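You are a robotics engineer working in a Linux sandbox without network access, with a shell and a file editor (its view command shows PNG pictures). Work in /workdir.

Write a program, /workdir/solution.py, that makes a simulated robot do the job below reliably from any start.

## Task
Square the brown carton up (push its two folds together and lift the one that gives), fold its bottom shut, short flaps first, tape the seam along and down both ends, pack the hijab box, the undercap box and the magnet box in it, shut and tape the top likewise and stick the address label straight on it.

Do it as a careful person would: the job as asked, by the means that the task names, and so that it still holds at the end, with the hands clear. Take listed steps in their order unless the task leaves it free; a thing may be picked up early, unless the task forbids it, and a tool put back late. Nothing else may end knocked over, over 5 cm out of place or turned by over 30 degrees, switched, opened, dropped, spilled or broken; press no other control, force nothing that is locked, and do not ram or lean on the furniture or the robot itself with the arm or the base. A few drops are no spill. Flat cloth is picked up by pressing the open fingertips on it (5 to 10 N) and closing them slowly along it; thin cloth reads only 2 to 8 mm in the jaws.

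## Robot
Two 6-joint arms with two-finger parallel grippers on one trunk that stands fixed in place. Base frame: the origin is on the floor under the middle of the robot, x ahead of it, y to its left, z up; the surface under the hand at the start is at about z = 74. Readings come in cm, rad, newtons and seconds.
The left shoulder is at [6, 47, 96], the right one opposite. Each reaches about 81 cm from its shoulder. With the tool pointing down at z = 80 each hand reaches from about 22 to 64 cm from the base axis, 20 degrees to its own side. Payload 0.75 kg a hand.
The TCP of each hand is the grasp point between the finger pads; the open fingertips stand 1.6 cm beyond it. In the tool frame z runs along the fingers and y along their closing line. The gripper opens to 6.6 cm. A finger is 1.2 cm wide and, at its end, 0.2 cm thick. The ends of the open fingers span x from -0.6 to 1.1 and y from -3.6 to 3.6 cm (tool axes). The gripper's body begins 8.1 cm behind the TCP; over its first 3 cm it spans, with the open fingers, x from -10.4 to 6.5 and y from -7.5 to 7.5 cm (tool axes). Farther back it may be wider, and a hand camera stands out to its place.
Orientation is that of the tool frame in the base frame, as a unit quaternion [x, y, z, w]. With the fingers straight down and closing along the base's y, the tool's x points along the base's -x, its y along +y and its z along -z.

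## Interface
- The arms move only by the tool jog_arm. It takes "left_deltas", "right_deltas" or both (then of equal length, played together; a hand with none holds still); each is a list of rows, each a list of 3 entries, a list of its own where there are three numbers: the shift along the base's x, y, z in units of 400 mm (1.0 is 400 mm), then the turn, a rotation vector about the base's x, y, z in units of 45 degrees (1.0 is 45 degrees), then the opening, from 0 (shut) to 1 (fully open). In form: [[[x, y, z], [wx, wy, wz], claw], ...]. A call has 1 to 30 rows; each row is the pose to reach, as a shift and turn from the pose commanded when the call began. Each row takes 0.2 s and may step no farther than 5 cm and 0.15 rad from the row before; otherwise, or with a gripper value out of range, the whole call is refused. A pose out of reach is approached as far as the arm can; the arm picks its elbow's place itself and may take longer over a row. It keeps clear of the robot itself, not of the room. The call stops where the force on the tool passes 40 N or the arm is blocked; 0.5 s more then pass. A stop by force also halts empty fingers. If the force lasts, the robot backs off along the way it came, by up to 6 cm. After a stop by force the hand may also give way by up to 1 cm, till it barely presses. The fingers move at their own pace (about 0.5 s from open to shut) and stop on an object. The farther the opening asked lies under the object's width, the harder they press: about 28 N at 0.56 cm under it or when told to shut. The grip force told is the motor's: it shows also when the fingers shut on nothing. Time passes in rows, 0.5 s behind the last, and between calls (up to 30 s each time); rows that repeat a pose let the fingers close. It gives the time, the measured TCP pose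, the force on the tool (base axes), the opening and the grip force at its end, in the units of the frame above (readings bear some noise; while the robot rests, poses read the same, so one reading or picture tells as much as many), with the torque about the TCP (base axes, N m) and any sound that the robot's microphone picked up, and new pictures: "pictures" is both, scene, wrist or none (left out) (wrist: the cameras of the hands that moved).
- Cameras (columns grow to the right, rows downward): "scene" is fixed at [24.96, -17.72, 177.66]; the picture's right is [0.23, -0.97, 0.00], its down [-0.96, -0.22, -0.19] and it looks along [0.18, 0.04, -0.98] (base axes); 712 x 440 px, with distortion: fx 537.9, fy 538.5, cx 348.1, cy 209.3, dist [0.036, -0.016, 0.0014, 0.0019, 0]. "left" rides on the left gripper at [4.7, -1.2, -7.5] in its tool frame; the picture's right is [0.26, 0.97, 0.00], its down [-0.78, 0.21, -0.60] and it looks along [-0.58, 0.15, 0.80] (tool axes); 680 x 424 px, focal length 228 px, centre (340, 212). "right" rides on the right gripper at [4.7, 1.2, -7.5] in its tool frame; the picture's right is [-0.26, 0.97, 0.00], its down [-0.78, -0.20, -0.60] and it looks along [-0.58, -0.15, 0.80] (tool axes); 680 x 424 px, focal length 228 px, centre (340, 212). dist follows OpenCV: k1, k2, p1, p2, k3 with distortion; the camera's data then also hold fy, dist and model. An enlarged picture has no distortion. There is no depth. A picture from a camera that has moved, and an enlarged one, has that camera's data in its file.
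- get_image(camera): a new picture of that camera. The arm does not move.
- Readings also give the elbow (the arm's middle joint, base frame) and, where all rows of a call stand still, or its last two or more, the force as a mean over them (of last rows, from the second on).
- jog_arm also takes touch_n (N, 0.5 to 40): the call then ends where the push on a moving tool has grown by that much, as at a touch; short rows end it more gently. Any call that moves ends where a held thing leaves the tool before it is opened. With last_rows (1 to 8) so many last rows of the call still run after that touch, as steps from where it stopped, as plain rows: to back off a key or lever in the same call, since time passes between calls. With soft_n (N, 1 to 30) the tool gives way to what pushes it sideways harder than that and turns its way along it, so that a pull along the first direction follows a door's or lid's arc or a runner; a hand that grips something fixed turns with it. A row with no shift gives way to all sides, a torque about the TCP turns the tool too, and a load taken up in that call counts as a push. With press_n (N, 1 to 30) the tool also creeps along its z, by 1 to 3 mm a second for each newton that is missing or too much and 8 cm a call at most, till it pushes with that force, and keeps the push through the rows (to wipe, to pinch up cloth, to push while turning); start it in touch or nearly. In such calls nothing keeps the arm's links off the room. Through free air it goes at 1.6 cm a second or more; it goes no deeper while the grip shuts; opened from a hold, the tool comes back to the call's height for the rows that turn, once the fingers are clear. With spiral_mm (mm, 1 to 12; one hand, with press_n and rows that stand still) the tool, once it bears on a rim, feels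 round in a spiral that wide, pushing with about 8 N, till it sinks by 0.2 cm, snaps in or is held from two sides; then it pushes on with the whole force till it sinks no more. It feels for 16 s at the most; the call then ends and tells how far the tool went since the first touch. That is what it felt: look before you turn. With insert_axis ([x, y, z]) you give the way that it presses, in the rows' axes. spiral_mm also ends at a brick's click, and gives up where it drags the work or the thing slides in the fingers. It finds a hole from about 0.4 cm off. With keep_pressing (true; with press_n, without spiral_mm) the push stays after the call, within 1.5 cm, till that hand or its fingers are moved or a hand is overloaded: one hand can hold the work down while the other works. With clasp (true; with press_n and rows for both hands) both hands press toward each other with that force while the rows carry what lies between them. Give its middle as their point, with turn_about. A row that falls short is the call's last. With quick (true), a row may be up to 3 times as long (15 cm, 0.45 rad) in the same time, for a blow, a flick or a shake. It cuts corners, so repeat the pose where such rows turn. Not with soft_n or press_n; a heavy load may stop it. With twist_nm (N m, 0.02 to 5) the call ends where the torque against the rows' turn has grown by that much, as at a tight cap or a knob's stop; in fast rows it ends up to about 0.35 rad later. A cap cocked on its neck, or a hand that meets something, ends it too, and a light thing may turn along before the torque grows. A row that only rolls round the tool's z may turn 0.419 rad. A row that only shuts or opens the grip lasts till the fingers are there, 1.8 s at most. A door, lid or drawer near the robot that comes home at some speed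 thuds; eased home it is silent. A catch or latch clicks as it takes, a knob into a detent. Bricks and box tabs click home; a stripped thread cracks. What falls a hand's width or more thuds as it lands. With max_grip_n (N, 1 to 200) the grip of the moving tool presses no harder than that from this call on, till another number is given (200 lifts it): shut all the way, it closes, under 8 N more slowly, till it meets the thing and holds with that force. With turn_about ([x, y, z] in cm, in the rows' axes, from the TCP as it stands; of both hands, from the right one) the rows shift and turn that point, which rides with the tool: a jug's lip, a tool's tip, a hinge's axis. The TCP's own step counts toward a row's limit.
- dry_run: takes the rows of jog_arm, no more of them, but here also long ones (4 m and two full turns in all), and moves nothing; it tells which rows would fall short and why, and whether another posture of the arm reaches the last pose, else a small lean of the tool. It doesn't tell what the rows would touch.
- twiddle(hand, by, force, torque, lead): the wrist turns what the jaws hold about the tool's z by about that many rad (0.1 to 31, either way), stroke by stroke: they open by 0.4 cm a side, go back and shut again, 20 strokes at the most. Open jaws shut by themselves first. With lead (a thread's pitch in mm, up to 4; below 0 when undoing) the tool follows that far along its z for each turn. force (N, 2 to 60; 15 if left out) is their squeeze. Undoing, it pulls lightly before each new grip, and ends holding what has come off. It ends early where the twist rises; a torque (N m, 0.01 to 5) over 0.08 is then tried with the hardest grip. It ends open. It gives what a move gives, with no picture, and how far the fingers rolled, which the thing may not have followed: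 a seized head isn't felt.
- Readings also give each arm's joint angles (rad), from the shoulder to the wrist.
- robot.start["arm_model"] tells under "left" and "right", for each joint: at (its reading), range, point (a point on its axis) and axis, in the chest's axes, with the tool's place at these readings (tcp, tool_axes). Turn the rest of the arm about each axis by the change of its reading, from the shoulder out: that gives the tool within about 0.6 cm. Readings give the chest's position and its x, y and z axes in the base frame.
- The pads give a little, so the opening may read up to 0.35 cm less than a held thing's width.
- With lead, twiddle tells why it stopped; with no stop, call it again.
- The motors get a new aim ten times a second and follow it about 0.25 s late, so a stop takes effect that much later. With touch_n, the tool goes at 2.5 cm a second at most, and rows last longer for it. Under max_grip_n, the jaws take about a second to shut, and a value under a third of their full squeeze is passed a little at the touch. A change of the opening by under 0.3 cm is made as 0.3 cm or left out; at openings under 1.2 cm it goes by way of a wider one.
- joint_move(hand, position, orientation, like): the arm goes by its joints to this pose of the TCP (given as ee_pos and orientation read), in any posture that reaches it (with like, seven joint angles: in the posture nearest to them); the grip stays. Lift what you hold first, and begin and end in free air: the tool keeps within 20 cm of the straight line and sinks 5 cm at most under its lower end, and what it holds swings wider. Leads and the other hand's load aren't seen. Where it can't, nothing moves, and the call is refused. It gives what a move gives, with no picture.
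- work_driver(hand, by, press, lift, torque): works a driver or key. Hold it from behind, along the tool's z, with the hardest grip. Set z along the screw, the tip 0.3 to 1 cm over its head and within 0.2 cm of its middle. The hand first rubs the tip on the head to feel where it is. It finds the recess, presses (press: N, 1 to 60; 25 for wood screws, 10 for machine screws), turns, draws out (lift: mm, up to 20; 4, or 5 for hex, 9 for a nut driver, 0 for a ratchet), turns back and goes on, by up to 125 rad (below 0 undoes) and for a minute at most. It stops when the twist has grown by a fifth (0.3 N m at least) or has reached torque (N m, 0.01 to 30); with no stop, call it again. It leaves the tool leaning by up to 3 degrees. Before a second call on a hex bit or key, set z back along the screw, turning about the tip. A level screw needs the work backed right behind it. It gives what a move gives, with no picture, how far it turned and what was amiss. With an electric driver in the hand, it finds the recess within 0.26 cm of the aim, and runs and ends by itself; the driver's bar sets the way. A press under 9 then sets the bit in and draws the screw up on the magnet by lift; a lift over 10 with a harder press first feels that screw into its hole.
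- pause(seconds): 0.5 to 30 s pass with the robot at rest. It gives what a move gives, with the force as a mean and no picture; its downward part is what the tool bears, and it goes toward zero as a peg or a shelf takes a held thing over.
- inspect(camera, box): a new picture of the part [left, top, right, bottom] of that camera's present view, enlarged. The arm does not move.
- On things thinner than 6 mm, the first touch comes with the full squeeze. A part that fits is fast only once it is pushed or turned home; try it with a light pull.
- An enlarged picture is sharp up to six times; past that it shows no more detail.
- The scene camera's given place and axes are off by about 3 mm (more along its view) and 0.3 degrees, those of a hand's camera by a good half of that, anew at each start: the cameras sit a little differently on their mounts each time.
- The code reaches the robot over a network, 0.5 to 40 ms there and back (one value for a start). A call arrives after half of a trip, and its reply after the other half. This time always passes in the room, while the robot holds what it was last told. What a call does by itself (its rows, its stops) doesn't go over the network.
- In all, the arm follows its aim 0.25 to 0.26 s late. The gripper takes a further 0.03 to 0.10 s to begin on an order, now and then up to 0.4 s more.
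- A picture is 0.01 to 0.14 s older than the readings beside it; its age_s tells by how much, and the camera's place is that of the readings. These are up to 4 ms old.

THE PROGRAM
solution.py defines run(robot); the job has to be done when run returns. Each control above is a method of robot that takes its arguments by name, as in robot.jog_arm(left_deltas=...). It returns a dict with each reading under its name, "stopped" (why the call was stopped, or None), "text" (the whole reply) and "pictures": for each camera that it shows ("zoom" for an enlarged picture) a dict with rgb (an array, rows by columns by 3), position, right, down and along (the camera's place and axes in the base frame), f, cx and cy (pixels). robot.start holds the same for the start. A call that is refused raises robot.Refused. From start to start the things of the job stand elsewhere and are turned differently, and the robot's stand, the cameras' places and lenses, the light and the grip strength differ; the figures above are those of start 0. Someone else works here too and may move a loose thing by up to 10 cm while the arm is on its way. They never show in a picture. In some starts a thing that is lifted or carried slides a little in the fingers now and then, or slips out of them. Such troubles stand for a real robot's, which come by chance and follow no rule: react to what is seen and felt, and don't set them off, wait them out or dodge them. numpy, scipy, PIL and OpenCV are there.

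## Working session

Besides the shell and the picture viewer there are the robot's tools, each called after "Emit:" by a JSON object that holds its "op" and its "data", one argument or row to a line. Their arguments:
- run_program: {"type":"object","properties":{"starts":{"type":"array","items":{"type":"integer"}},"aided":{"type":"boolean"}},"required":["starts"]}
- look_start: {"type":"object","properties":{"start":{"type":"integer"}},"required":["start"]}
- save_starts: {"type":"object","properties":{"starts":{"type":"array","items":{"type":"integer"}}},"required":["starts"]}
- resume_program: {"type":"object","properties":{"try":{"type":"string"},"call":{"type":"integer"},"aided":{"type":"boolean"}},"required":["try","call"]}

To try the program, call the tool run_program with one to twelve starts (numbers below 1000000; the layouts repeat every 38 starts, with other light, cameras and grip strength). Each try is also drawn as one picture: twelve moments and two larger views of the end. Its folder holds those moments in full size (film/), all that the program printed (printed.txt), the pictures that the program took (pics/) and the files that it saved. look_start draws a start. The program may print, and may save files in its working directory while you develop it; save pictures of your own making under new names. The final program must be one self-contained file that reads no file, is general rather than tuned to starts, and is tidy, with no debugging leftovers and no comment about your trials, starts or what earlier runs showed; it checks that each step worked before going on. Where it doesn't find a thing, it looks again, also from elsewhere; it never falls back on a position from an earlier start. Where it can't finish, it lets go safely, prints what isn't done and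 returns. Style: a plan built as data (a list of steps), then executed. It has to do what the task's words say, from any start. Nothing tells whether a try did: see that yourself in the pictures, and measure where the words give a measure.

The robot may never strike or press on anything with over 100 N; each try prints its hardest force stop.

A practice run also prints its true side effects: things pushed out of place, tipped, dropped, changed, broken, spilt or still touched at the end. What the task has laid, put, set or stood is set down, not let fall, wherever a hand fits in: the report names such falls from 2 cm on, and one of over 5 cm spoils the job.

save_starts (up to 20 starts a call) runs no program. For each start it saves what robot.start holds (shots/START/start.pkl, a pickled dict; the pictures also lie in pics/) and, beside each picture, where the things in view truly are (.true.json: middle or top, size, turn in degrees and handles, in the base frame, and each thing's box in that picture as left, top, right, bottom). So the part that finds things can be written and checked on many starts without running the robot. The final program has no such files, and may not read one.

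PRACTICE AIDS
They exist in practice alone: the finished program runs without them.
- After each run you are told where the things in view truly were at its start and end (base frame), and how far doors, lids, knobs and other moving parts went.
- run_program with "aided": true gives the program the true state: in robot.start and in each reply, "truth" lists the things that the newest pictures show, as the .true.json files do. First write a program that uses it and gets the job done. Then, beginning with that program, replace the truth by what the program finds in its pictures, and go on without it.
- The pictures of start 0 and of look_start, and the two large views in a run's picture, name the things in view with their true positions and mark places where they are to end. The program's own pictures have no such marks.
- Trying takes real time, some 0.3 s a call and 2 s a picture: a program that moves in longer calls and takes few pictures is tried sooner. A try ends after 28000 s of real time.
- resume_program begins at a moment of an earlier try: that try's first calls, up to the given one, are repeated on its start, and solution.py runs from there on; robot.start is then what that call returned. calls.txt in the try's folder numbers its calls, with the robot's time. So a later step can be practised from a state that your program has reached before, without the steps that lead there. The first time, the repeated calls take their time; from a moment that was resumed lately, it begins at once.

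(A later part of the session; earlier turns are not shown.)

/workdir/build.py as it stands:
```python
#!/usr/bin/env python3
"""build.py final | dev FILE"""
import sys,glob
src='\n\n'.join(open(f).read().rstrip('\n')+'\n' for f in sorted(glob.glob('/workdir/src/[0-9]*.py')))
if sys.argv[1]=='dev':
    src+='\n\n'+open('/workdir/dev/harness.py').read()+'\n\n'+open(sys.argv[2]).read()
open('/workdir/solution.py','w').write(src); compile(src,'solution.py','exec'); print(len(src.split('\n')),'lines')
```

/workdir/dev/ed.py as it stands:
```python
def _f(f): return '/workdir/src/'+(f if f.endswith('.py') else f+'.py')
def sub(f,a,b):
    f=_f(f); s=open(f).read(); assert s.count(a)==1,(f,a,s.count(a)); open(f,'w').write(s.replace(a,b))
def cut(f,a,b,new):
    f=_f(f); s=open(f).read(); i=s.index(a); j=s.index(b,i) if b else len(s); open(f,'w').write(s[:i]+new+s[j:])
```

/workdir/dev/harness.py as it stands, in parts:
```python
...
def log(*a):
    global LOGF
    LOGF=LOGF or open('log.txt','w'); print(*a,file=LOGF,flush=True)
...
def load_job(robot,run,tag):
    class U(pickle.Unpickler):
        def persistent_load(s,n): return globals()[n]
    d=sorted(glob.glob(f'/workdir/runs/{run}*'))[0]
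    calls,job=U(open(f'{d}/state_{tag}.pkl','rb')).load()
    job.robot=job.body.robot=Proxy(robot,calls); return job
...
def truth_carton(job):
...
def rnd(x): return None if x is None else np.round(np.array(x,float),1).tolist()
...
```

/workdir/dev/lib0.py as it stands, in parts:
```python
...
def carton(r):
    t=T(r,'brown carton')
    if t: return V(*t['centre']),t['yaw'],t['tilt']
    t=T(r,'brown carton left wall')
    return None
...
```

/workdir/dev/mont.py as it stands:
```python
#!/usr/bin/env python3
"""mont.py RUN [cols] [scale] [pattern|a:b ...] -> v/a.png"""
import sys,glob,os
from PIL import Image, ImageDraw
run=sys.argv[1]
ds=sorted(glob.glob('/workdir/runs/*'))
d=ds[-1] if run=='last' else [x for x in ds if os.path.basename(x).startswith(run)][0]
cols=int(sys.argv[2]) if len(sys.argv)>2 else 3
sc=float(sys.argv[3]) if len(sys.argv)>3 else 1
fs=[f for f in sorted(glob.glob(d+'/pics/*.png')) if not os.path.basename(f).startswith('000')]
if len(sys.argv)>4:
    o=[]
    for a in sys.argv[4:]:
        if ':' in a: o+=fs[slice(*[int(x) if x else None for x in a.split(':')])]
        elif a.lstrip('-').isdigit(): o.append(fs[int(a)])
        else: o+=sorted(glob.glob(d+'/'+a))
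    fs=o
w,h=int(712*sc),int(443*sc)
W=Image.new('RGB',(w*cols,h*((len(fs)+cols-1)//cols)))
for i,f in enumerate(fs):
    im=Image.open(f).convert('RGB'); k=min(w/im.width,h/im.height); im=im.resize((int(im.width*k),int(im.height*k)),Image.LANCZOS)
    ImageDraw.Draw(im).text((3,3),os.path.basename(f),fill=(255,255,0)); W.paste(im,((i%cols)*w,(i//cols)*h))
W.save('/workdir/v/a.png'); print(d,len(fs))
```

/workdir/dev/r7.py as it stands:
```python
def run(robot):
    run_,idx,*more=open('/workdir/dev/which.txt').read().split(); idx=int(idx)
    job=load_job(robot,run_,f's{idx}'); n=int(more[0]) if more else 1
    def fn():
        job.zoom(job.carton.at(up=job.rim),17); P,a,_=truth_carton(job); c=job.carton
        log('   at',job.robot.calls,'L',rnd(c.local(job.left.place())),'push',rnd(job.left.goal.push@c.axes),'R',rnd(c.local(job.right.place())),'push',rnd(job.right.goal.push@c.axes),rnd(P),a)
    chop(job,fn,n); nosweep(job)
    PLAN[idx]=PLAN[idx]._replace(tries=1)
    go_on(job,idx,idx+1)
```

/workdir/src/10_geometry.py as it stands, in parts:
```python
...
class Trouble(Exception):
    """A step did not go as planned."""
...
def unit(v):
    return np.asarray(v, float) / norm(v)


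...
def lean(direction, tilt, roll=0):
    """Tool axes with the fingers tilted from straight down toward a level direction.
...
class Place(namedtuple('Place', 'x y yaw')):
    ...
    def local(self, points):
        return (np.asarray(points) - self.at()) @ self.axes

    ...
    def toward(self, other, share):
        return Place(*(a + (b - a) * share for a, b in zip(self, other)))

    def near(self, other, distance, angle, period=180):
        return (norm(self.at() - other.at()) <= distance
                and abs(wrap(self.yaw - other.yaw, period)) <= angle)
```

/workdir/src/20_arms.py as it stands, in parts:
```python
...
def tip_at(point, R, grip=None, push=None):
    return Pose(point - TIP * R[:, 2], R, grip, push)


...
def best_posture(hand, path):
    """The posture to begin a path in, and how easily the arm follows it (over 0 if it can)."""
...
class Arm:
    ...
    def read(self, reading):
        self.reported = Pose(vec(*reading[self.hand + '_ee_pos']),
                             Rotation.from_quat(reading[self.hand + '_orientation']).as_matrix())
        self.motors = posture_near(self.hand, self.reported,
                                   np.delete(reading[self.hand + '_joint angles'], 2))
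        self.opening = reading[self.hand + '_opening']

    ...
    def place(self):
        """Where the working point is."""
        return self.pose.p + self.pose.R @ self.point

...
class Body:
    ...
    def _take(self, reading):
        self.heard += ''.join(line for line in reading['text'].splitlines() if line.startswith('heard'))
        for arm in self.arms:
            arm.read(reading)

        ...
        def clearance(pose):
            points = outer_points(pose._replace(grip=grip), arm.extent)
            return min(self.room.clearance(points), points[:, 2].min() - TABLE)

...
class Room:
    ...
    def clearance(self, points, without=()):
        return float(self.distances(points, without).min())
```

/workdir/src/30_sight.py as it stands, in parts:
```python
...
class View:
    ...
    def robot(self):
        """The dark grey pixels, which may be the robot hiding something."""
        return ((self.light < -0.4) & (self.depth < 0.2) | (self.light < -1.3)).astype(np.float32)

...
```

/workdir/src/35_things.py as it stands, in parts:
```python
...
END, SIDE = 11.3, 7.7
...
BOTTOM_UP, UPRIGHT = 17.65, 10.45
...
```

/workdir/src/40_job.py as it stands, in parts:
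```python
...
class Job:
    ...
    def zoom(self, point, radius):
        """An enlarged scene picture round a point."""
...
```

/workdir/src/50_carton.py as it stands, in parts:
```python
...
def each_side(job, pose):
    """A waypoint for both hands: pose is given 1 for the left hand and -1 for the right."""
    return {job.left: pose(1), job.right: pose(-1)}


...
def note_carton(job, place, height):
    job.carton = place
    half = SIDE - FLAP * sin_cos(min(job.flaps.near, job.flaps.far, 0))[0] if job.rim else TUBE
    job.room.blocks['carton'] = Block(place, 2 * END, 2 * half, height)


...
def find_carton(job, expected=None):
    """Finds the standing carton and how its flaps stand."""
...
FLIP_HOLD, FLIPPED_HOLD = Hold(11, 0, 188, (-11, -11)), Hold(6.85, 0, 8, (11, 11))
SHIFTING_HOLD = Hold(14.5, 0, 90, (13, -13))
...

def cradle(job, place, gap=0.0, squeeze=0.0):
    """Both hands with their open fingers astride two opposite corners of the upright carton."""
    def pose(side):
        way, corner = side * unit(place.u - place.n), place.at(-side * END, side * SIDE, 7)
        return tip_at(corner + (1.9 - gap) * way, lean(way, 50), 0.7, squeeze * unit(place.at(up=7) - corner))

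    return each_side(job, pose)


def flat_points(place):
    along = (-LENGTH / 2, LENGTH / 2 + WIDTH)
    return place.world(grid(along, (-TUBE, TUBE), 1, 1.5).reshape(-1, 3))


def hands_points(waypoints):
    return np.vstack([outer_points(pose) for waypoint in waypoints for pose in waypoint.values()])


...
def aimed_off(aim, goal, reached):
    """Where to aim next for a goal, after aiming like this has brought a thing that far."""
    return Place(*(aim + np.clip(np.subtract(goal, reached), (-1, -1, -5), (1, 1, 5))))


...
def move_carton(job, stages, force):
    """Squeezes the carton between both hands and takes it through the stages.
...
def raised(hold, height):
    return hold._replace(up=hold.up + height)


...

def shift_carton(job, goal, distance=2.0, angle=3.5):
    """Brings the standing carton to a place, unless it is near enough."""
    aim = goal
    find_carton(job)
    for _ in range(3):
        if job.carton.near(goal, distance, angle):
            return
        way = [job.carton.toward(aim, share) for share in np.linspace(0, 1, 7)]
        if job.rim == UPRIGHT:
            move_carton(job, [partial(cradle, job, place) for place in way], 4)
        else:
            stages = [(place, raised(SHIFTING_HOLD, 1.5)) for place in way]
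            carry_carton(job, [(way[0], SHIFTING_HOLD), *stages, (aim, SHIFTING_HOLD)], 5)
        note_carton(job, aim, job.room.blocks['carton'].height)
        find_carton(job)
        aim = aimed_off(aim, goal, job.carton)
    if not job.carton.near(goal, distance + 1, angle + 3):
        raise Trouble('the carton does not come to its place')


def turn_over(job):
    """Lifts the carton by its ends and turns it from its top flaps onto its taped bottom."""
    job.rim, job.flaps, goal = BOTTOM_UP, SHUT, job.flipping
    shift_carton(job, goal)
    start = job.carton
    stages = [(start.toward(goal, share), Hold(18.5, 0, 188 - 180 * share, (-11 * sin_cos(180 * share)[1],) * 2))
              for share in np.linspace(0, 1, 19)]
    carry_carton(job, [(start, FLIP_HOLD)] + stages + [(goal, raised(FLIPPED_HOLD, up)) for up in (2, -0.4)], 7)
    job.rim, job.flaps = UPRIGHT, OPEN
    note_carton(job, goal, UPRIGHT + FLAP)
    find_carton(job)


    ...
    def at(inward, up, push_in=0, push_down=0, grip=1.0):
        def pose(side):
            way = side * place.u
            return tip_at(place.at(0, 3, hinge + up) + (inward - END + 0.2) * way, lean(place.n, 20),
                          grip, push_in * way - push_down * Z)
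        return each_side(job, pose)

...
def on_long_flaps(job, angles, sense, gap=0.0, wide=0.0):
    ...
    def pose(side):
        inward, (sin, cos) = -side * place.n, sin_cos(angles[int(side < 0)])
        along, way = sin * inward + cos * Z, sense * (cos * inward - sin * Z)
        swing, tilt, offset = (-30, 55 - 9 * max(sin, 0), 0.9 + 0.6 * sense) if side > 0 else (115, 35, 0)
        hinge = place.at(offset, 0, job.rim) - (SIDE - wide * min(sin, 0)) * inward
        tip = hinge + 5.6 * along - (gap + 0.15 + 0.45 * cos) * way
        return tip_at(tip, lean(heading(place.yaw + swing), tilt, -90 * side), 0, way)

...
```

Emit:
{"op": "resume_program", "data": {
  "try": "146_start5",
  "call": 185,
  "aided": true
}}

```text
start 5: the program crashed; ended at 385 s after 0 calls; force stops 0; side effects: none; picture: runs/147_start5/film.png
truly, at the start (base frame, cm): hijab box middle [34.0, 11.6, 75.9], turned -94.0 degrees; brown carton inside top [51.8, -10.2, 81.8], turned -141.0 degrees; undercap box middle [34.0, 25.9, 75.7], turned -97.0 degrees; magnet box middle [54.8, 19.0, 75.3], turned 121.0 degrees; address label middle [66.2, 14.8, 81.5], turned -83.0 degrees; brown carton back wall middle [43.1, -23.1, 75.1], turned to 178.0 degrees (shut 90.0, open 0.0); brown carton back bottom flap middle [37.4, -16.2, 75.1], turned to 0.0 degrees (shut 90.0, open 0.0); brown carton right bottom flap middle [35.0, -18.7, 74.4], turned to -0.0 degrees (shut 90.0, open 0.0); brown carton back top flap middle [48.7, -30.0, 75.1], turned to 0.0 degrees (shut 90.0, open 0.0); brown carton front bottom flap middle [49.0, -6.7, 74.2], turned to 0.0 degrees (shut 90.0, open 0.0); rung bracket middle [37.5, 35.5, 76.1], turned -94.0 degrees; brown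 carton left wall middle [57.4, -11.4, 74.8], turned to 2.0 degrees (shut 90.0, open 0.0); brown carton left bottom flap middle [52.0, -4.8, 74.8], turned to 0.0 degrees (shut 90.0, open 0.0); rung bracket middle [43.3, 35.5, 76.1], turned -90.0 degrees; brown carton front top flap middle [60.3, -20.5, 74.2], turned to 0.0 degrees (shut 90.0, open 0.0); brown carton left top flap middle [62.8, -18.0, 74.8], turned to 0.0 degrees (shut 90.0, open 0.0)
truly, at the end (base frame, cm): brown carton middle [30.2, -10.8, 86.6], turned -50.0 degrees; hijab box middle [56.7, 29.2, 75.9], turned 162.0 degrees; brown carton inside top [36.1, -5.9, 91.1], turned -50.0 degrees; undercap box middle [34.0, 25.9, 75.7], turned -97.0 degrees; magnet box middle [54.8, 19.0, 75.3], turned 121.0 degrees; address label middle [66.2, 14.8, 81.5], turned -83.0 degrees; brown carton front bottom flap middle [30.2, -10.9, 95.5], turned to -1.4 degrees (shut 90.0, open 0.0); brown carton right bottom flap middle [41.2, -11.7, 90.7], turned to 99.4 degrees (shut 90.0, open 0.0); rung bracket middle [37.5, 35.5, 76.1], turned -94.0 degrees; brown carton right wall middle [43.5, -14.7, 86.6], turned to 87.4 degrees (shut 90.0, open 0.0); rung bracket middle [43.3, 35.5, 76.1], turned -90.0 degrees; rung bracket middle [49.1, 35.5, 76.1], turned -86.0 degrees; brown carton front top flap middle [30.3, -10.7, 77.8], turned to 1.2 degrees (shut 90.0, open 0.0); brown carton left wall middle [29.2, 2.5, 86.6], turned to 87.4 degrees (shut 90.0, open 0.0); rung middle [51.5, 40.7, 75.9], turned 0.0 degrees; brown carton back bottom flap middle [42.5, -1.4, 95.5], turned to -1.4 degrees (shut 90.0, open 0.0)
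truly, parts that move: brown carton back wall turns from 90 (shut) to 0 (open) degrees: 178 at the start, 45 to 178 on the way, 92.6 at the end; brown carton back bottom flap turns from 90 (shut) to 0 (open) degrees: 0 at the start, -1.5 to 0 on the way, -1.4 at the end; brown carton right bottom flap turns from 90 (shut) to 0 (open) degrees: -0 at the start, -0 to 147.5 on the way, 99.4 at the end; brown carton back top flap turns from 90 (shut) to 0 (open) degrees: 0 at the start, 0 to 0.7 on the way, 0.7 at the end; brown carton front bottom flap turns from 90 (shut) to 0 (open) degrees: 0 at the start, -2.5 to 1.3 on the way, -1.4 at the end; brown carton left wall turns from 90 (shut) to 0 (open) degrees: 2 at the start, 2 to 135 on the way, 87.4 at the end; brown carton left bottom flap turns from 90 (shut) to 0 (open) degrees: 0 at the start, 0 to 154.2 on the way, 98.9 at the end; brown carton front top flap turns from 90 (shut) to 0 (open) degrees: 0 at the start, 0 to 2.2 on the way, 1.2 at the end
Traceback (most recent call last):
  File "solution.py", line 2940, in run
    go_on(job,idx,idx+1)
    ~~~~~^^^^^^^^^^^^^^^
  File "solution.py", line 2920, in go_on
    while undone and carry_out(job,undone[0]): undone.pop(0)
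                     ~~~~~~~~~^^^^^^^^^^^^^^^
  File "solution.py", line 2905, in carry_out
    i=[k for k,s in enumerate(PLAN) if s is step][0]; save_job(job,f's{i}'); log('>>',i,step.what,f'call {job.robot.calls} t={job.robot.time:.0f}',time.strftime('%H:%M:%S'))
                                                      ~~~~~~~~^^^^^^^^^^^^^
  File "solution.py", line 2786, in save_job
    with open(f'state_{tag}.pkl','wb') as f: P(f).dump((r.calls,job))
                                             ~~~~~~~~~^^^^^^^^^^^^^^^
AttributeError: Can't get local object 'nosweep.<locals>.sweep_'
```

```bash
cd /workdir; sed -i 's/    chop(job,fn,n); nosweep(job)/    chop(job,fn,n); nosweep(job); globals()["save_job"]=lambda *a:None/' dev/r7.py; python build.py dev dev/r7.py
```

```text
2941 lines
```

Emit:
{"op": "resume_program", "data": {
  "try": "146_start5",
  "call": 185,
  "aided": true
}}

```text
start 5: the program ran to its end; ended at 431 s after 62 calls; force stops 0; side effects: none; picture: runs/148_start5/film.png
truly, at the start (base frame, cm): hijab box middle [34.0, 11.6, 75.9], turned -94.0 degrees; brown carton inside top [51.8, -10.2, 81.8], turned -141.0 degrees; undercap box middle [34.0, 25.9, 75.7], turned -97.0 degrees; magnet box middle [54.8, 19.0, 75.3], turned 121.0 degrees; address label middle [66.2, 14.8, 81.5], turned -83.0 degrees; brown carton back wall middle [43.1, -23.1, 75.1], turned to 178.0 degrees (shut 90.0, open 0.0); brown carton back bottom flap middle [37.4, -16.2, 75.1], turned to 0.0 degrees (shut 90.0, open 0.0); brown carton right bottom flap middle [35.0, -18.7, 74.4], turned to -0.0 degrees (shut 90.0, open 0.0); brown carton back top flap middle [48.7, -30.0, 75.1], turned to 0.0 degrees (shut 90.0, open 0.0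); brown carton front bottom flap middle [49.0, -6.7, 74.2], turned to 0.0 degrees (shut 90.0, open 0.0); rung bracket middle [37.5, 35.5, 76.1], turned -94.0 degrees; brown carton left wall middle [57.4, -11.4, 74.8], turned to 2.0 degrees (shut 90.0, open 0.0); brown carton left bottom flap middle [52.0, -4.8, 74.8], turned to 0.0 degrees (shut 90.0, open 0.0); rung bracket middle [43.3, 35.5, 76.1], turned -90.0 degrees; brown carton front top flap middle [60.3, -20.5, 74.2], turned to 0.0 degrees (shut 90.0, open 0.0); brown carton left top flap middle [62.8, -18.0, 74.8], turned to 0.0 degrees (shut 90.0, open 0.0)
truly, at the end (base frame, cm): brown carton middle [30.1, -10.7, 86.6], turned -53.0 degrees; hijab box middle [56.7, 29.2, 75.9], turned 162.0 degrees; brown carton inside top [36.3, -6.1, 91.1], turned -53.0 degrees; undercap box middle [34.0, 25.9, 75.7], turned -97.0 degrees; magnet box middle [54.8, 19.0, 75.3], turned 121.0 degrees; address label middle [66.2, 14.8, 81.5], turned -83.0 degrees; brown carton front bottom flap middle [32.6, -8.9, 94.0], turned to 53.3 degrees (shut 90.0, open 0.0); brown carton right bottom flap middle [41.0, -12.2, 91.4], turned to 89.4 degrees (shut 90.0, open 0.0); rung bracket middle [37.5, 35.5, 76.1], turned -94.0 degrees; brown carton right wall middle [43.2, -15.3, 86.6], turned to 87.6 degrees (shut 90.0, open 0.0); rung bracket middle [43.3, 35.5, 76.1], turned -90.0 degrees; rung bracket middle [49.1, 35.5, 76.1], turned -86.0 degrees; brown carton back bottom flap middle [40.4, -3.8, 94.0], turned to 53.0 degrees (shut 90.0, open 0.0); brown carton right top flap middle [43.1, -15.4, 78.2], turned to 0.0 degrees (shut 90.0, open 0.0); brown carton front top flap middle [30.2, -10.7, 77.8], turned to 1.0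 degrees (shut 90.0, open 0.0); rung middle [51.5, 40.7, 75.9], turned 0.0 degrees
truly, parts that move: brown carton back wall turns from 90 (shut) to 0 (open) degrees: 178 at the start, 92.4 to 178 on the way, 92.4 at the end; brown carton back bottom flap turns from 90 (shut) to 0 (open) degrees: 0 at the start, -1.4 to 90.3 on the way, 53 at the end; brown carton right bottom flap turns from 90 (shut) to 0 (open) degrees: -0 at the start, -0 to 99.4 on the way, 89.4 at the end; brown carton back top flap turns from 90 (shut) to 0 (open) degrees: 0 at the start, 0 to 2.4 on the way, 0.9 at the end; brown carton front bottom flap turns from 90 (shut) to 0 (open) degrees: 0 at the start, -1.4 to 90.4 on the way, 53.3 at the end; brown carton left wall turns from 90 (shut) to 0 (open) degrees: 2 at the start, 2 to 87.6 on the way, 87.6 at the end; brown carton left bottom flap turns from 90 (shut) to 0 (open) degrees: 0 at the start, 0 to 98.9 on the way, 93.4 at the end; brown carton front top flap turns from 90 (shut) to 0 (open) degrees: 0 at the start, -0.5 to 1.2 on the way, 1 at the end
```

```bash
cd /workdir; ./lg 148 190 | head -50; python dev/mont.py 148 4 0.5 'pics/*zoom.png'
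```

```text
/workdir/runs/148_start5
>> 5 fold the long bottom flaps call 185 t=385
   stand ([36.4 -6.1 -52.5] (0 90 0 85 0)) TRUE [36 -5.9 -50] {fbf: -1 rbf: 99 rw: 87 ftf: 1 lw: 87 bbf: -1} (86.6 90)
   confirm [0.4 0.5 0] 1 0.62 0.62
   at 190 L [1.5 11.7 23.3] push [0 0 0] R [0 -11.8 23.3] push [0 0 0] [36 -5.9 -50] {bbf: -1 fbf: -1 bw: 93 rbf: 99 lbf: 99 rw: 87 lw: 87 btf: 1 ftf: 1}
   at 192 L [1.5 11.7 23.2] push [0 0 0] R [0 -11.9 23.2] push [0 0 0] [36 -5.9 -50] {bbf: -1 fbf: -1 bw: 93 rbf: 99 lbf: 99 rw: 87 lw: 87 btf: 1 ftf: 1}
   at 194 L [1.5 11.7 23.1] push [0 0 0] R [0.1 -11.8 23.2] push [0 0 0] [36 -5.9 -50] {bbf: -1 fbf: -1 bw: 93 rbf: 99 lbf: 99 rw: 87 lw: 87 btf: 1 ftf: 1}
   at 196 L [1.6 8.8 22.9] push [0 0 0] R [-0 -8.5 23.1] push [0 0 0] [36 -5.9 -50] {bbf: -1 fbf: -1 bw: 93 rbf: 99 lbf: 99 rw: 87 lw: 87 btf: 1 ftf: 1}
   at 198 L [1.6 7.2 23.1] push [-0 -4.4 -0.9] R [-0.1 -6.8 23.3] push [0 4.4 -0.9] [36 -6.2 -53] {bbf: 11 fbf: 11 bw: 92 rbf: 90 lbf: 94 rw: 88 lw: 88 btf: 1 ftf: 1}
   at 200 L [1.5 7.1 22.7] push [-0 -4.2 -1.9] R [-0.2 -5.7 22.9] push [0 2.3 -1.1] [36.1 -6.1 -53] {bbf: 14 fbf: 21 bw: 93 rbf: 89 lbf: 94 rw: 87 lw: 87 btf: 1 ftf: 1}
   at 202 L [1.5 6.5 22.9] push [0 -5.1 -2.4] R [-0.3 -5.6 23] push [0 1.5 -0.7] [36.1 -6.1 -53] {bbf: 20 fbf: 22 bw: 93 rbf: 89 lbf: 94 rw: 87 lw: 87 btf: 1 ftf: 1}
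   at 204 L [1.3 4.2 22.4] push [-0 -5 -3.9] R [-0.3 -4.6 22.5] push [-0 0.2 -0.1] [36.1 -6.1 -53] {fbf: 33 bbf: 42 rbf: 89 lbf: 94 bw: 93 rw: 87 lw: 87 btf: 2}
   at 206 L [1.3 3.4 21.4] push [-0 -3.7 -4.6] R [-0.2 -3.6 21.8] push [0 0.6 -0.8] [36.2 -6 -53] {fbf: 45 bbf: 54 rbf: 89 lbf: 94 bw: 93 rw: 87 lw: 87 btf: 2}
   at 208 L [1.3 2.7 20.2] push [-0 -2.5 -5] R [-0.2 -2.7 20.7] push [-0 1 -2.1] [36.2 -6 -53] {fbf: 60 bbf: 66 rbf: 89 lbf: 93 bw: 93 rw: 87 lw: 87 btf: 2}
   at 210 L [1.2 2.2 18.9] push [-0 -1.2 -5] R [-0.2 -2.1 19.6] push [0 0.8 -3.3] [36.2 -6 -53] {fbf: 73 bbf: 78 rbf: 89 lbf: 93 bw: 93 rw: 87 lw: 87 btf: 2}
   at 212 L [1.1 2 17.6] push [0 -0 -4.6] R [-0.1 -2.1 17.9] push [0 0 -5.2] [36 -6.2 -53] {fbf: 90 bbf: 90 rbf: 91 bw: 93 lbf: 93 rw: 87 lw: 87 ftf: 1 btf: 1}
   at 215 L [1.3 2 17.6] push [0 0 0] R [-0.1 -2.1 17.9] push [0 0 -5.2] [36 -6.2 -53] {fbf: 90 bbf: 90 rbf: 91 bw: 93 lbf: 93 rw: 87 lw: 87 ftf: 1 btf: 1}
   at 217 L [1.4 2.4 19] push [0 0 0] R [-0.1 -2.1 17.9] push [0 0 -5.2] [36 -6.2 -53] {fbf: 90 bbf: 76 rbf: 91 lbf: 93 bw: 93 rw: 87 lw: 87 ftf: 1 btf: 1}
   at 219 L [1.4 3 20] push [0 0 0] R [-0.1 -2.1 17.9] push [0 0 -5.2] [36 -6.2 -53] {fbf: 90 bbf: 66 rbf: 91 lbf: 93 bw: 93 rw: 87 lw: 87 ftf: 1 btf: 1}
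   at 221 L [1.4 3.7 20.8] push [0 0 0] R [-0.1 -2.1 17.9] push [0 0 -5.2] [36 -6.2 -53] {fbf: 90 bbf: 55 rbf: 91 lbf: 93 bw: 93 rw: 87 lw: 87 ftf: 1 btf: 1}
   at 223 L [1.4 4.6 21.5] push [0 0 0] R [-0.1 -2.1 17.9] push [0 0 -5.2] [36 -6.2 -53] {fbf: 90 bbf: 53 rbf: 91 lbf: 93 bw: 93 rw: 87 lw: 87 ftf: 1 btf: 1}
   at 225 L [1.6 5.6 22.4] push [0 0 0] R [-0.1 -2.1 17.9] push [0 0 -5.2] [36 -6.2 -53] {fbf: 90 bbf: 53 rbf: 91 lbf: 93 bw: 93 rw: 87 lw: 87 ftf: 1 btf: 1}
   at 227 L [1.5 6.7 22.7] push [0 0 0] R [-0.1 -2.1 17.9] push [0 0 -5.2] [36 -6.2 -53] {fbf: 90 bbf: 53 rbf: 91 lbf: 93 bw: 93 rw: 87 lw: 87 ftf: 1 btf: 1}
   at 229 L [1.5 7.4 29.2] push [0 0 0] R [-0.1 -2.1 17.9] push [0 0 -5.2] [36 -6.2 -53] {fbf: 90 bbf: 53 rbf: 91 lbf: 93 bw: 93 rw: 87 lw: 87 ftf: 1 btf: 1}
   at 231 L [1.5 7.5 29.3] push [0 0 0] R [-0.1 -2 17.9] push [0 0 0] [36.1 -6.1 -53] {fbf: 90 bbf: 53 rbf: 91 lbf: 93 bw: 93 rw: 87 lw: 87 btf: 1}
   at 233 L [1.5 7.5 29.3] push [0 0 0] R [-0.1 -2.2 19.2] push [0 0 0] [36 -6.2 -53] {fbf: 77 bbf: 53 rbf: 89 lbf: 93 bw: 92 rw: 88 lw: 88 ftf: 1 btf: 1}
   at 235 L [1.5 7.5 29.4] push [0 0 0] R [-0.1 -2.6 20.2] push [0 0 0] [36.1 -6.2 -53] {fbf: 66 bbf: 53 rbf: 89 lbf: 93 bw: 92 rw: 88 lw: 88 ftf: 1 btf: 1}
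   at 237 L [1.5 7.5 29.4] push [0 0 0] R [0.1 -3.4 21.1] push [0 0 0] [36.1 -6.2 -53] {fbf: 53 bbf: 53 rbf: 89 lbf: 93 rw: 88 bw: 92 lw: 88 ftf: 1 btf: 1}
   at 239 L [1.5 7.5 29.4] push [0 0 0] R [0.3 -4.1 22.1] push [0 0 0] [36.1 -6.2 -53] {fbf: 53 bbf: 53 rbf: 89 lbf: 93 rw: 88 bw: 92 lw: 88 ftf: 1 btf: 1}
   at 241 L [1.5 7.5 29.5] push [0 0 0] R [0.2 -5 22.7] push [0 0 0] [36.1 -6.2 -53] {fbf: 53 rbf: 89 bbf: 53 lbf: 93 rw: 88 lw: 88 bw: 92 ftf: 1 btf: 1}
   at 243 L [1.5 7.5 29.5] push [0 0 0] R [0.1 -6.1 23.1] push [0 0 0] [36.1 -6.2 -53] {fbf: 53 bbf: 53 rbf: 89 lbf: 93 rw: 88 lw: 88 bw: 92 ftf: 1 btf: 1}
   at 245 L [1.5 7.5 29.6] push [0 0 0] R [0.1 -7.2 29.4] push [0 0 0] [36.1 -6.2 -53] {fbf: 53 bbf: 53 rbf: 89 lbf: 93 bw: 92 rw: 88 lw: 88 ftf: 1 btf: 1}
   stand ([36.6 -6.4 -55.2] (54 85 50 90 0)) TRUE [36.1 -6.2 -53] {fbf: 53 rbf: 89 rw: 88 bbf: 53 ftf: 1 lw: 88} (86.6 90)
>> 6 tape the bottom call 247 t=431
/workdir/runs/148_start5 31
```

View /workdir/v/a.png

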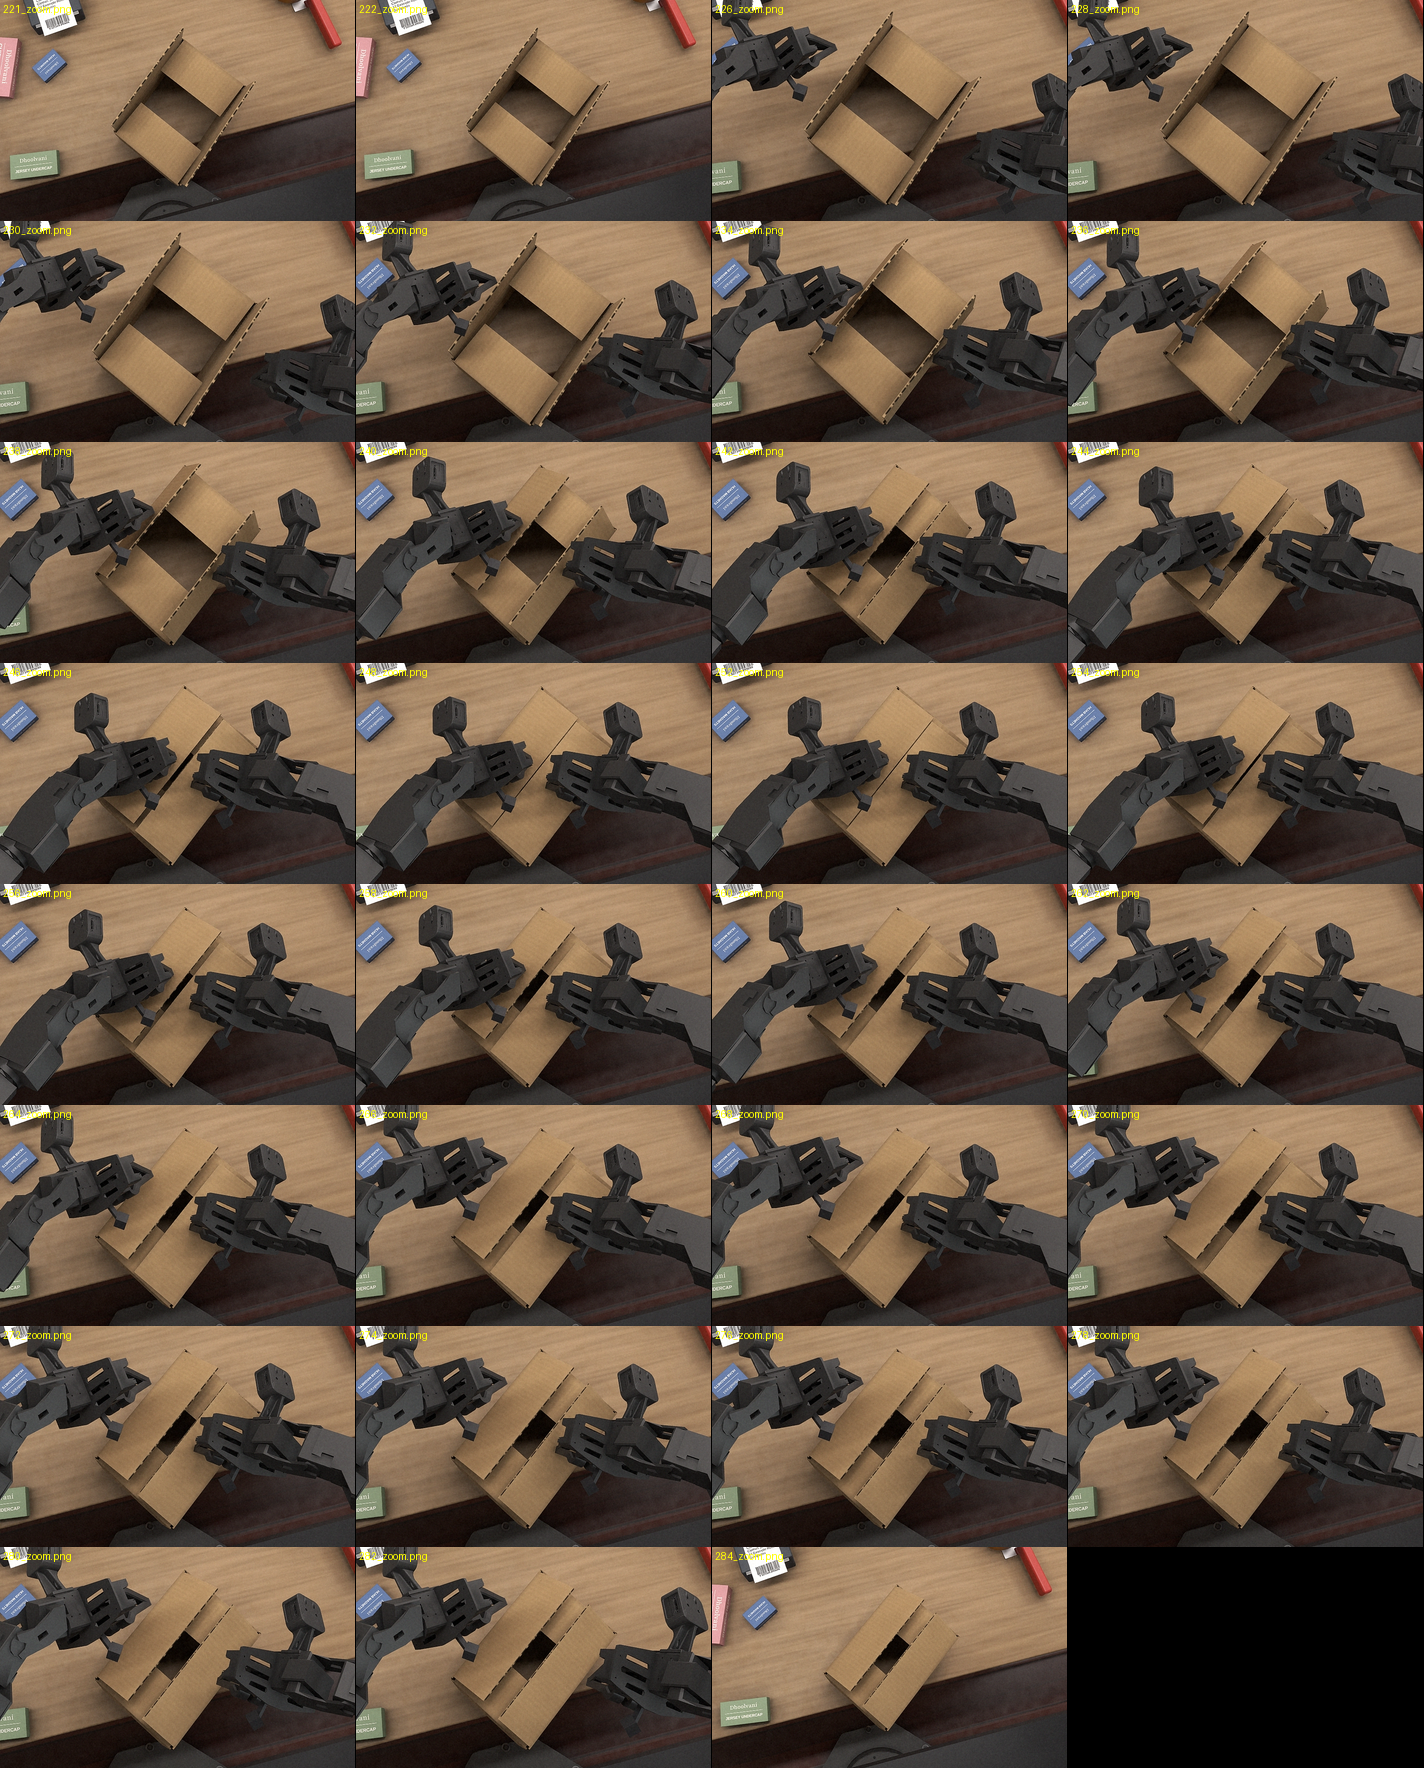

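```bash
cd /workdir; sed -n '185,206p' runs/146_start5/calls.txt | tr '\n' ';'; cat > dev/r8.py <<'E'
def run(robot):
    run_,idx,*more=open('/workdir/dev/which.txt').read().split(); idx=int(idx)
    job=load_job(robot,run_,f's{idx}'); job.body._take(robot.start); c=job.carton
    job.zoom(c.at(up=job.rim),17); P,a,_=truth_carton(job)
    log('L',rnd(c.local(job.left.place())),'R',rnd(c.local(job.right.place())),rnd(P),a)
E
python build.py dev dev/r8.py
```

```text
185 385.3 s inspect;186 388.4 s inspect;187 394.2 s jog_arm;188 394.2 s get_image;189 397.1 s jog_arm;190 397.9 s jog_arm;191 399.1 s jog_arm;192 400.0 s jog_arm;193 400.7 s jog_arm;194 401.5 s jog_arm;195 402.2 s jog_arm;196 402.9 s jog_arm;197 403.7 s jog_arm;198 404.4 s jog_arm;199 405.2 s jog_arm;200 405.9 s jog_arm;201 416.4 s pause;202 419.8 s jog_arm;203 422.8 s jog_arm;204 425.6 s jog_arm;205 425.6 s inspect;206 428.3 s inspect;2937 lines
```

Emit:
{"op": "resume_program", "data": {
  "try": "146_start5",
  "call": 194,
  "aided": true
}}

```text
start 5: the program ran to its end; ended at 402 s after 1 calls; force stops 0; side effects: swap carton back bottom is still touched; swap carton front bottom is still touched; picture: runs/149_start5/film.png
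truly, at the start (base frame, cm): hijab box middle [34.0, 11.6, 75.9], turned -94.0 degrees; brown carton inside top [51.8, -10.2, 81.8], turned -141.0 degrees; undercap box middle [34.0, 25.9, 75.7], turned -97.0 degrees; magnet box middle [54.8, 19.0, 75.3], turned 121.0 degrees; address label middle [66.2, 14.8, 81.5], turned -83.0 degrees; brown carton back wall middle [43.1, -23.1, 75.1], turned to 178.0 degrees (shut 90.0, open 0.0); brown carton back bottom flap middle [37.4, -16.2, 75.1], turned to 0.0 degrees (shut 90.0, open 0.0); brown carton right bottom flap middle [35.0, -18.7, 74.4], turned to -0.0 degrees (shut 90.0, open 0.0); brown carton back top flap middle [48.7, -30.0, 75.1], turned to 0.0 degrees (shut 90.0, open 0.0); brown carton front bottom flap middle [49.0, -6.7, 74.2], turned to 0.0 degrees (shut 90.0, open 0.0); rung bracket middle [37.5, 35.5, 76.1], turned -94.0 degrees; brown carton left wall middle [57.4, -11.4, 74.8], turned to 2.0 degrees (shut 90.0, open 0.0); brown carton left bottom flap middle [52.0, -4.8, 74.8], turned to 0.0 degrees (shut 90.0, open 0.0); rung bracket middle [43.3, 35.5, 76.1], turned -90.0 degrees; brown carton front top flap middle [60.3, -20.5, 74.2], turned to 0.0 degrees (shut 90.0, open 0.0); brown carton left top flap middle [62.8, -18.0, 74.8], turned to 0.0 degrees (shut 90.0, open 0.0)
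truly, at the end (base frame, cm): brown carton middle [30.2, -10.5, 86.6], turned -57.0 degrees; hijab box middle [56.7, 29.2, 75.9], turned 162.0 degrees; brown carton inside top [36.7, -6.4, 91.1], turned -57.0 degrees; undercap box middle [34.0, 25.9, 75.7], turned -97.0 degrees; magnet box middle [54.8, 19.0, 75.3], turned 121.0 degrees; address label middle [66.2, 14.8, 81.5], turned -83.0 degrees; brown carton front bottom flap middle [31.3, -9.8, 95.3], turned to 19.5 degrees (shut 90.0, open 0.0); brown carton back bottom flap middle [42.1, -3.6, 95.2], turned to 25.7 degrees (shut 90.0, open 0.0); brown carton right bottom flap middle [41.0, -12.7, 91.0], turned to 94.9 degrees (shut 90.0, open 0.0); brown carton back wall middle [43.5, -2.7, 86.6], turned to 92.6 degrees (shut 90.0, open 0.0); brown carton left bottom flap middle [32.7, -0.5, 90.9], turned to 96.2 degrees (shut 90.0, open 0.0); brown carton right wall middle [43.0, -16.0, 86.6], turned to 87.4 degrees (shut 90.0, open 0.0); brown carton left wall middle [30.8, 2.8, 86.6], turned to 87.4 degrees (shut 90.0, open 0.0); brown carton front top flap middle [30.3, -10.5, 77.8], turned to 0.4 degrees (shut 90.0, open 0.0); brown carton left top flap middle [30.8, 2.8, 78.2], turned to -0.0 degrees (shut 90.0, open 0.0); label feeder middle [68.8, 15.1, 77.7], turned -83.0 degrees
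truly, parts that move: brown carton back wall turns from 90 (shut) to 0 (open) degrees: 178 at the start, 92.6 to 178 on the way, 92.6 at the end; brown carton back bottom flap turns from 90 (shut) to 0 (open) degrees: 0 at the start, -1.4 to 25.7 on the way, 25.7 at the end; brown carton right bottom flap turns from 90 (shut) to 0 (open) degrees: -0 at the start, -0 to 99.4 on the way, 94.9 at the end; brown carton back top flap turns from 90 (shut) to 0 (open) degrees: 0 at the start, 0 to 1.5 on the way, 1.5 at the end; brown carton front bottom flap turns from 90 (shut) to 0 (open) degrees: 0 at the start, -1.4 to 19.5 on the way, 19.5 at the end; brown carton left wall turns from 90 (shut) to 0 (open) degrees: 2 at the start, 2 to 87.4 on the way, 87.4 at the end; brown carton left bottom flap turns from 90 (shut) to 0 (open) degrees: 0 at the start, 0 to 98.9 on the way, 96.2 at the end; brown carton front top flap turns from 90 (shut) to 0 (open) degrees: 0 at the start, 0 to 1.2 on the way, 0.4 at the end
```

Emit:
{"op": "resume_program", "data": {
  "try": "146_start5",
  "call": 198,
  "aided": true
}}

```text
start 5: the program ran to its end; ended at 404 s after 1 calls; force stops 0; side effects: swap carton front bottom is still touched; swap carton back bottom is still touched; picture: runs/150_start5/film.png
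truly, at the start (base frame, cm): hijab box middle [34.0, 11.6, 75.9], turned -94.0 degrees; brown carton inside top [51.8, -10.2, 81.8], turned -141.0 degrees; undercap box middle [34.0, 25.9, 75.7], turned -97.0 degrees; magnet box middle [54.8, 19.0, 75.3], turned 121.0 degrees; address label middle [66.2, 14.8, 81.5], turned -83.0 degrees; brown carton back wall middle [43.1, -23.1, 75.1], turned to 178.0 degrees (shut 90.0, open 0.0); brown carton back bottom flap middle [37.4, -16.2, 75.1], turned to 0.0 degrees (shut 90.0, open 0.0); brown carton right bottom flap middle [35.0, -18.7, 74.4], turned to -0.0 degrees (shut 90.0, open 0.0); brown carton back top flap middle [48.7, -30.0, 75.1], turned to 0.0 degrees (shut 90.0, open 0.0); brown carton front bottom flap middle [49.0, -6.7, 74.2], turned to 0.0 degrees (shut 90.0, open 0.0); rung bracket middle [37.5, 35.5, 76.1], turned -94.0 degrees; brown carton left wall middle [57.4, -11.4, 74.8], turned to 2.0 degrees (shut 90.0, open 0.0); brown carton left bottom flap middle [52.0, -4.8, 74.8], turned to 0.0 degrees (shut 90.0, open 0.0); rung bracket middle [43.3, 35.5, 76.1], turned -90.0 degrees; brown carton front top flap middle [60.3, -20.5, 74.2], turned to 0.0 degrees (shut 90.0, open 0.0); brown carton left top flap middle [62.8, -18.0, 74.8], turned to 0.0 degrees (shut 90.0, open 0.0)
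truly, at the end (base frame, cm): brown carton middle [39.4, -10.2, 86.7], turned -26.0 degrees; hijab box middle [56.7, 29.2, 75.9], turned 162.0 degrees; undercap box middle [34.0, 25.9, 75.7], turned -97.0 degrees; magnet box middle [54.8, 19.0, 75.3], turned 121.0 degrees; address label middle [66.2, 14.8, 81.5], turned -83.0 degrees; brown carton front bottom flap middle [39.6, -9.8, 95.5], turned to 7.5 degrees (shut 90.0, open 0.0); brown carton left bottom flap middle [36.3, -0.4, 90.9], turned to 95.7 degrees (shut 90.0, open 0.0); brown carton back bottom flap middle [45.5, 0.8, 94.4], turned to 45.4 degrees (shut 90.0, open 0.0); brown carton right bottom flap middle [49.7, -6.6, 91.1], turned to 94.1 degrees (shut 90.0, open 0.0); brown carton left wall middle [33.0, 1.4, 86.6], turned to 87.4 degrees (shut 90.0, open 0.0); brown carton right wall middle [53.1, -8.4, 86.7], turned to 87.4 degrees (shut 90.0, open 0.0); brown carton front top flap middle [39.3, -10.3, 77.8], turned to -1.0 degrees (shut 90.0, open 0.0); brown carton left top flap middle [33.0, 1.4, 78.1], turned to -0.0 degrees (shut 90.0, open 0.0); brown carton back top flap middle [46.6, 2.9, 77.8], turned to 5.2 degrees (shut 90.0, open 0.0); brown carton right top flap middle [53.1, -8.5, 78.2], turned to 0.0 degrees (shut 90.0, open 0.0); label feeder middle [68.8, 15.1, 77.7], turned -83.0 degrees
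truly, parts that move: brown carton back wall turns from 90 (shut) to 0 (open) degrees: 178 at the start, 92.6 to 178 on the way, 92.6 at the end; brown carton back bottom flap turns from 90 (shut) to 0 (open) degrees: 0 at the start, 0 to 45.4 on the way, 45.4 at the end; brown carton right bottom flap turns from 90 (shut) to 0 (open) degrees: -0 at the start, -0 to 94.9 on the way, 94.1 at the end; brown carton back top flap turns from 90 (shut) to 0 (open) degrees: 0 at the start, 0 to 6.6 on the way, 5.2 at the end; brown carton front bottom flap turns from 90 (shut) to 0 (open) degrees: 0 at the start, 0 to 19.5 on the way, 7.5 at the end; brown carton left wall turns from 90 (shut) to 0 (open) degrees: 2 at the start, 2 to 87.4 on the way, 87.4 at the end; brown carton left bottom flap turns from 90 (shut) to 0 (open) degrees: 0 at the start, 0 to 96.2 on the way, 95.7 at the end; brown carton front top flap turns from 90 (shut) to 0 (open) degrees: 0 at the start, -1 to 0.4 on the way, -1 at the end
```

```bash
cd /workdir; cat runs/149*/log.txt runs/150*/log.txt; python dev/mont.py 149 2 0.8 'pics/*zoom.png' '../150_start5/pics/*zoom.png'
```

```text
L [1.5, 5.8, 23.6] R [-0.2, -5.7, 22.7] [36.5, -6.4, -57.0] {'fbf': 20, 'bbf': 26, 'rbf': 95, 'bw': 93, 'lbf': 96, 'rw': 87, 'lw': 87, 'ftf': 0, 'btf': 2, 'ltf': 0}
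L [1.4, 2.6, 20.1] R [0.4, -2.1, 19.2] [42.7, -3.5, -26.0] {'fbf': 8, 'lbf': 96, 'bbf': 45, 'rbf': 94, 'lw': 87, 'bw': 93, 'rw': 87, 'ftf': -1, 'ltf': 0, 'btf': 5}
/workdir/runs/149_start5 2
```

View /workdir/v/a.png

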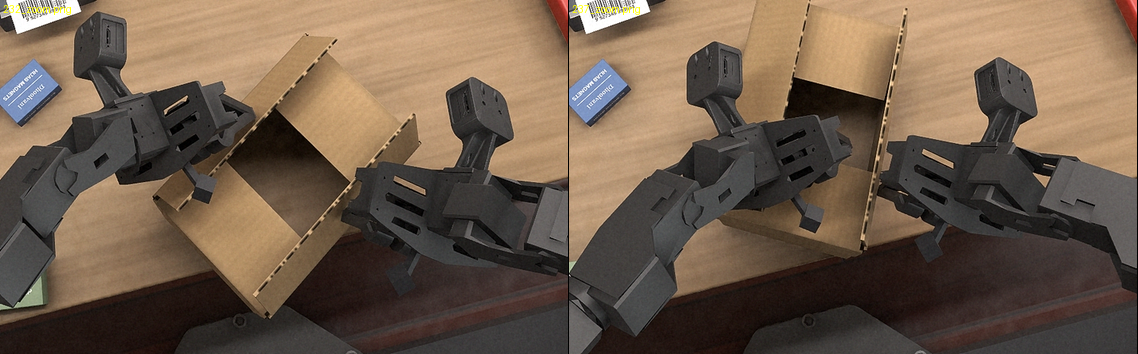

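```bash
cd /workdir/dev; python - <<'E'
from ed import *
sub('50_carton','''        tip = hinge + 5.6 * along - (gap + 0.15 + 0.45 * cos) * way
''','''        radius = np.interp(sense * angles[int(side < 0)], (-30, 0, 45, 90), (5.6, 4.7, 4.7, 5.6)) if sense > 0 else 5.6
        tip = hinge + radius * along - (gap + 0.15 + 0.45 * cos) * way
''')
sub('50_carton','''        radius = np.interp(sense * angles[int(side < 0)], (-30, 0, 45, 90), (5.6, 4.7, 4.7, 5.6)) if sense > 0 else 5.6
''','''        radius = np.interp(sin, (-0.5, 0, 0.7, 1), (5.6, 4.7, 4.7, 5.6)) if sense > 0 else 5.6
''')
cut('50_carton','def cradle(','def flat_points','''def cradle(job, place, gap=0.0, squeeze=0.0, rim=UPRIGHT, diagonal=1):
    """Both hands with their open fingers astride two opposite corners of the standing carton."""
    def pose(side):
        middle, way = place.at(up=rim - 3.45), side * unit(place.u - diagonal * place.n)
        corner = middle - side * (END * place.u - diagonal * SIDE * place.n)
        return tip_at(corner + (1.9 - gap) * way, lean(way, 50), 0.7, squeeze * unit(middle - corner))

    return each_side(job, pose)


''')
cut('50_carton','def shift_carton(','def turn_over','''def shifting_options(job, end):
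    """The stages of each way to bring the carton to a place: lifted by its ends, or slid by its corners."""
    way = [job.carton.toward(end, share) for share in np.linspace(0, 1, 7)]
    slid = [[partial(cradle, job, place, rim=job.rim, diagonal=diagonal) for place in way] for diagonal in (1, -1)]
    if job.rim == UPRIGHT:
        return slid + [[partial(clasp, job, place, FLIPPED_HOLD) for place in way]]
    stages = [(way[0], SHIFTING_HOLD), *((place, raised(SHIFTING_HOLD, 1.5)) for place in way), (end, SHIFTING_HOLD)]
    return [[partial(clasp, job, *stage) for stage in stages]] + slid


def next_shift(job, goal):
    """The stages and the end of the longest shift toward a goal that the arms can make."""
    def ease(stages):
        waypoints = [stages[0](4)] + [stage() for stage in stages]
        room = job.room.clearance(hands_points(waypoints), ['carton'])
        return min(room / 10, *(best_posture(arm.hand, [waypoint[arm] for waypoint in waypoints])[1]
                                for arm in job.body.arms))

    options = [(stages, end) for end in (job.carton.toward(goal, share) for share in (1, 0.6, 0.3))
               for stages in shifting_options(job, end)]
    return max(options, key=lambda option: min(-0.02, ease(option[0])))


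def shift_carton(job, goal, distance=2.0, angle=3.5):
    """Brings the standing carton to a place, unless it is near enough."""
    aim = goal
    find_carton(job)
    for _ in range(4):
        if job.carton.near(goal, distance, angle):
            return
        stages, end = next_shift(job, aim)
        move_carton(job, stages, 4 if stages[0].func is cradle else 5)
        note_carton(job, end, job.room.blocks['carton'].height)
        find_carton(job)
        if end.near(aim, 0.1, 0.1):
            aim = aimed_off(aim, goal, job.carton)
    if not job.carton.near(goal, distance + 1, angle + 3):
        raise Trouble('the carton does not come to its place')


''')
E
cat t69.py | head -20
```

```text
import sys; sys.path.insert(0,'/workdir/dev')
exec(open('/workdir/dev/load.py').read())
def state(run,tag):
    class U(pickle.Unpickler):
        def persistent_load(s,n): return globals()[n]
    return U(open(sorted(glob.glob(f'/workdir/runs/{run}*'))[0]+f'/state_{tag}.pkl','rb')).load()
for run in sys.argv[1:]:
    print(run)
    for i in range(1,20):
        try: calls,job=state(run,f's{i}')
        except FileNotFoundError as e: continue
        out=[]
        for a in job.body.arms:
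            t=a.told; q=posture_near(a.hand,t,a.motors)-SAG-DRAG*a.drag; e=chain(a.hand,q)[0]
            out.append(f'{np.round(a.reported.p-e.p,1)} {np.round(np.degrees(rotvec(a.reported.R@e.R.T)),1)}'.ljust(40))
        print(i,calls,*out)
```

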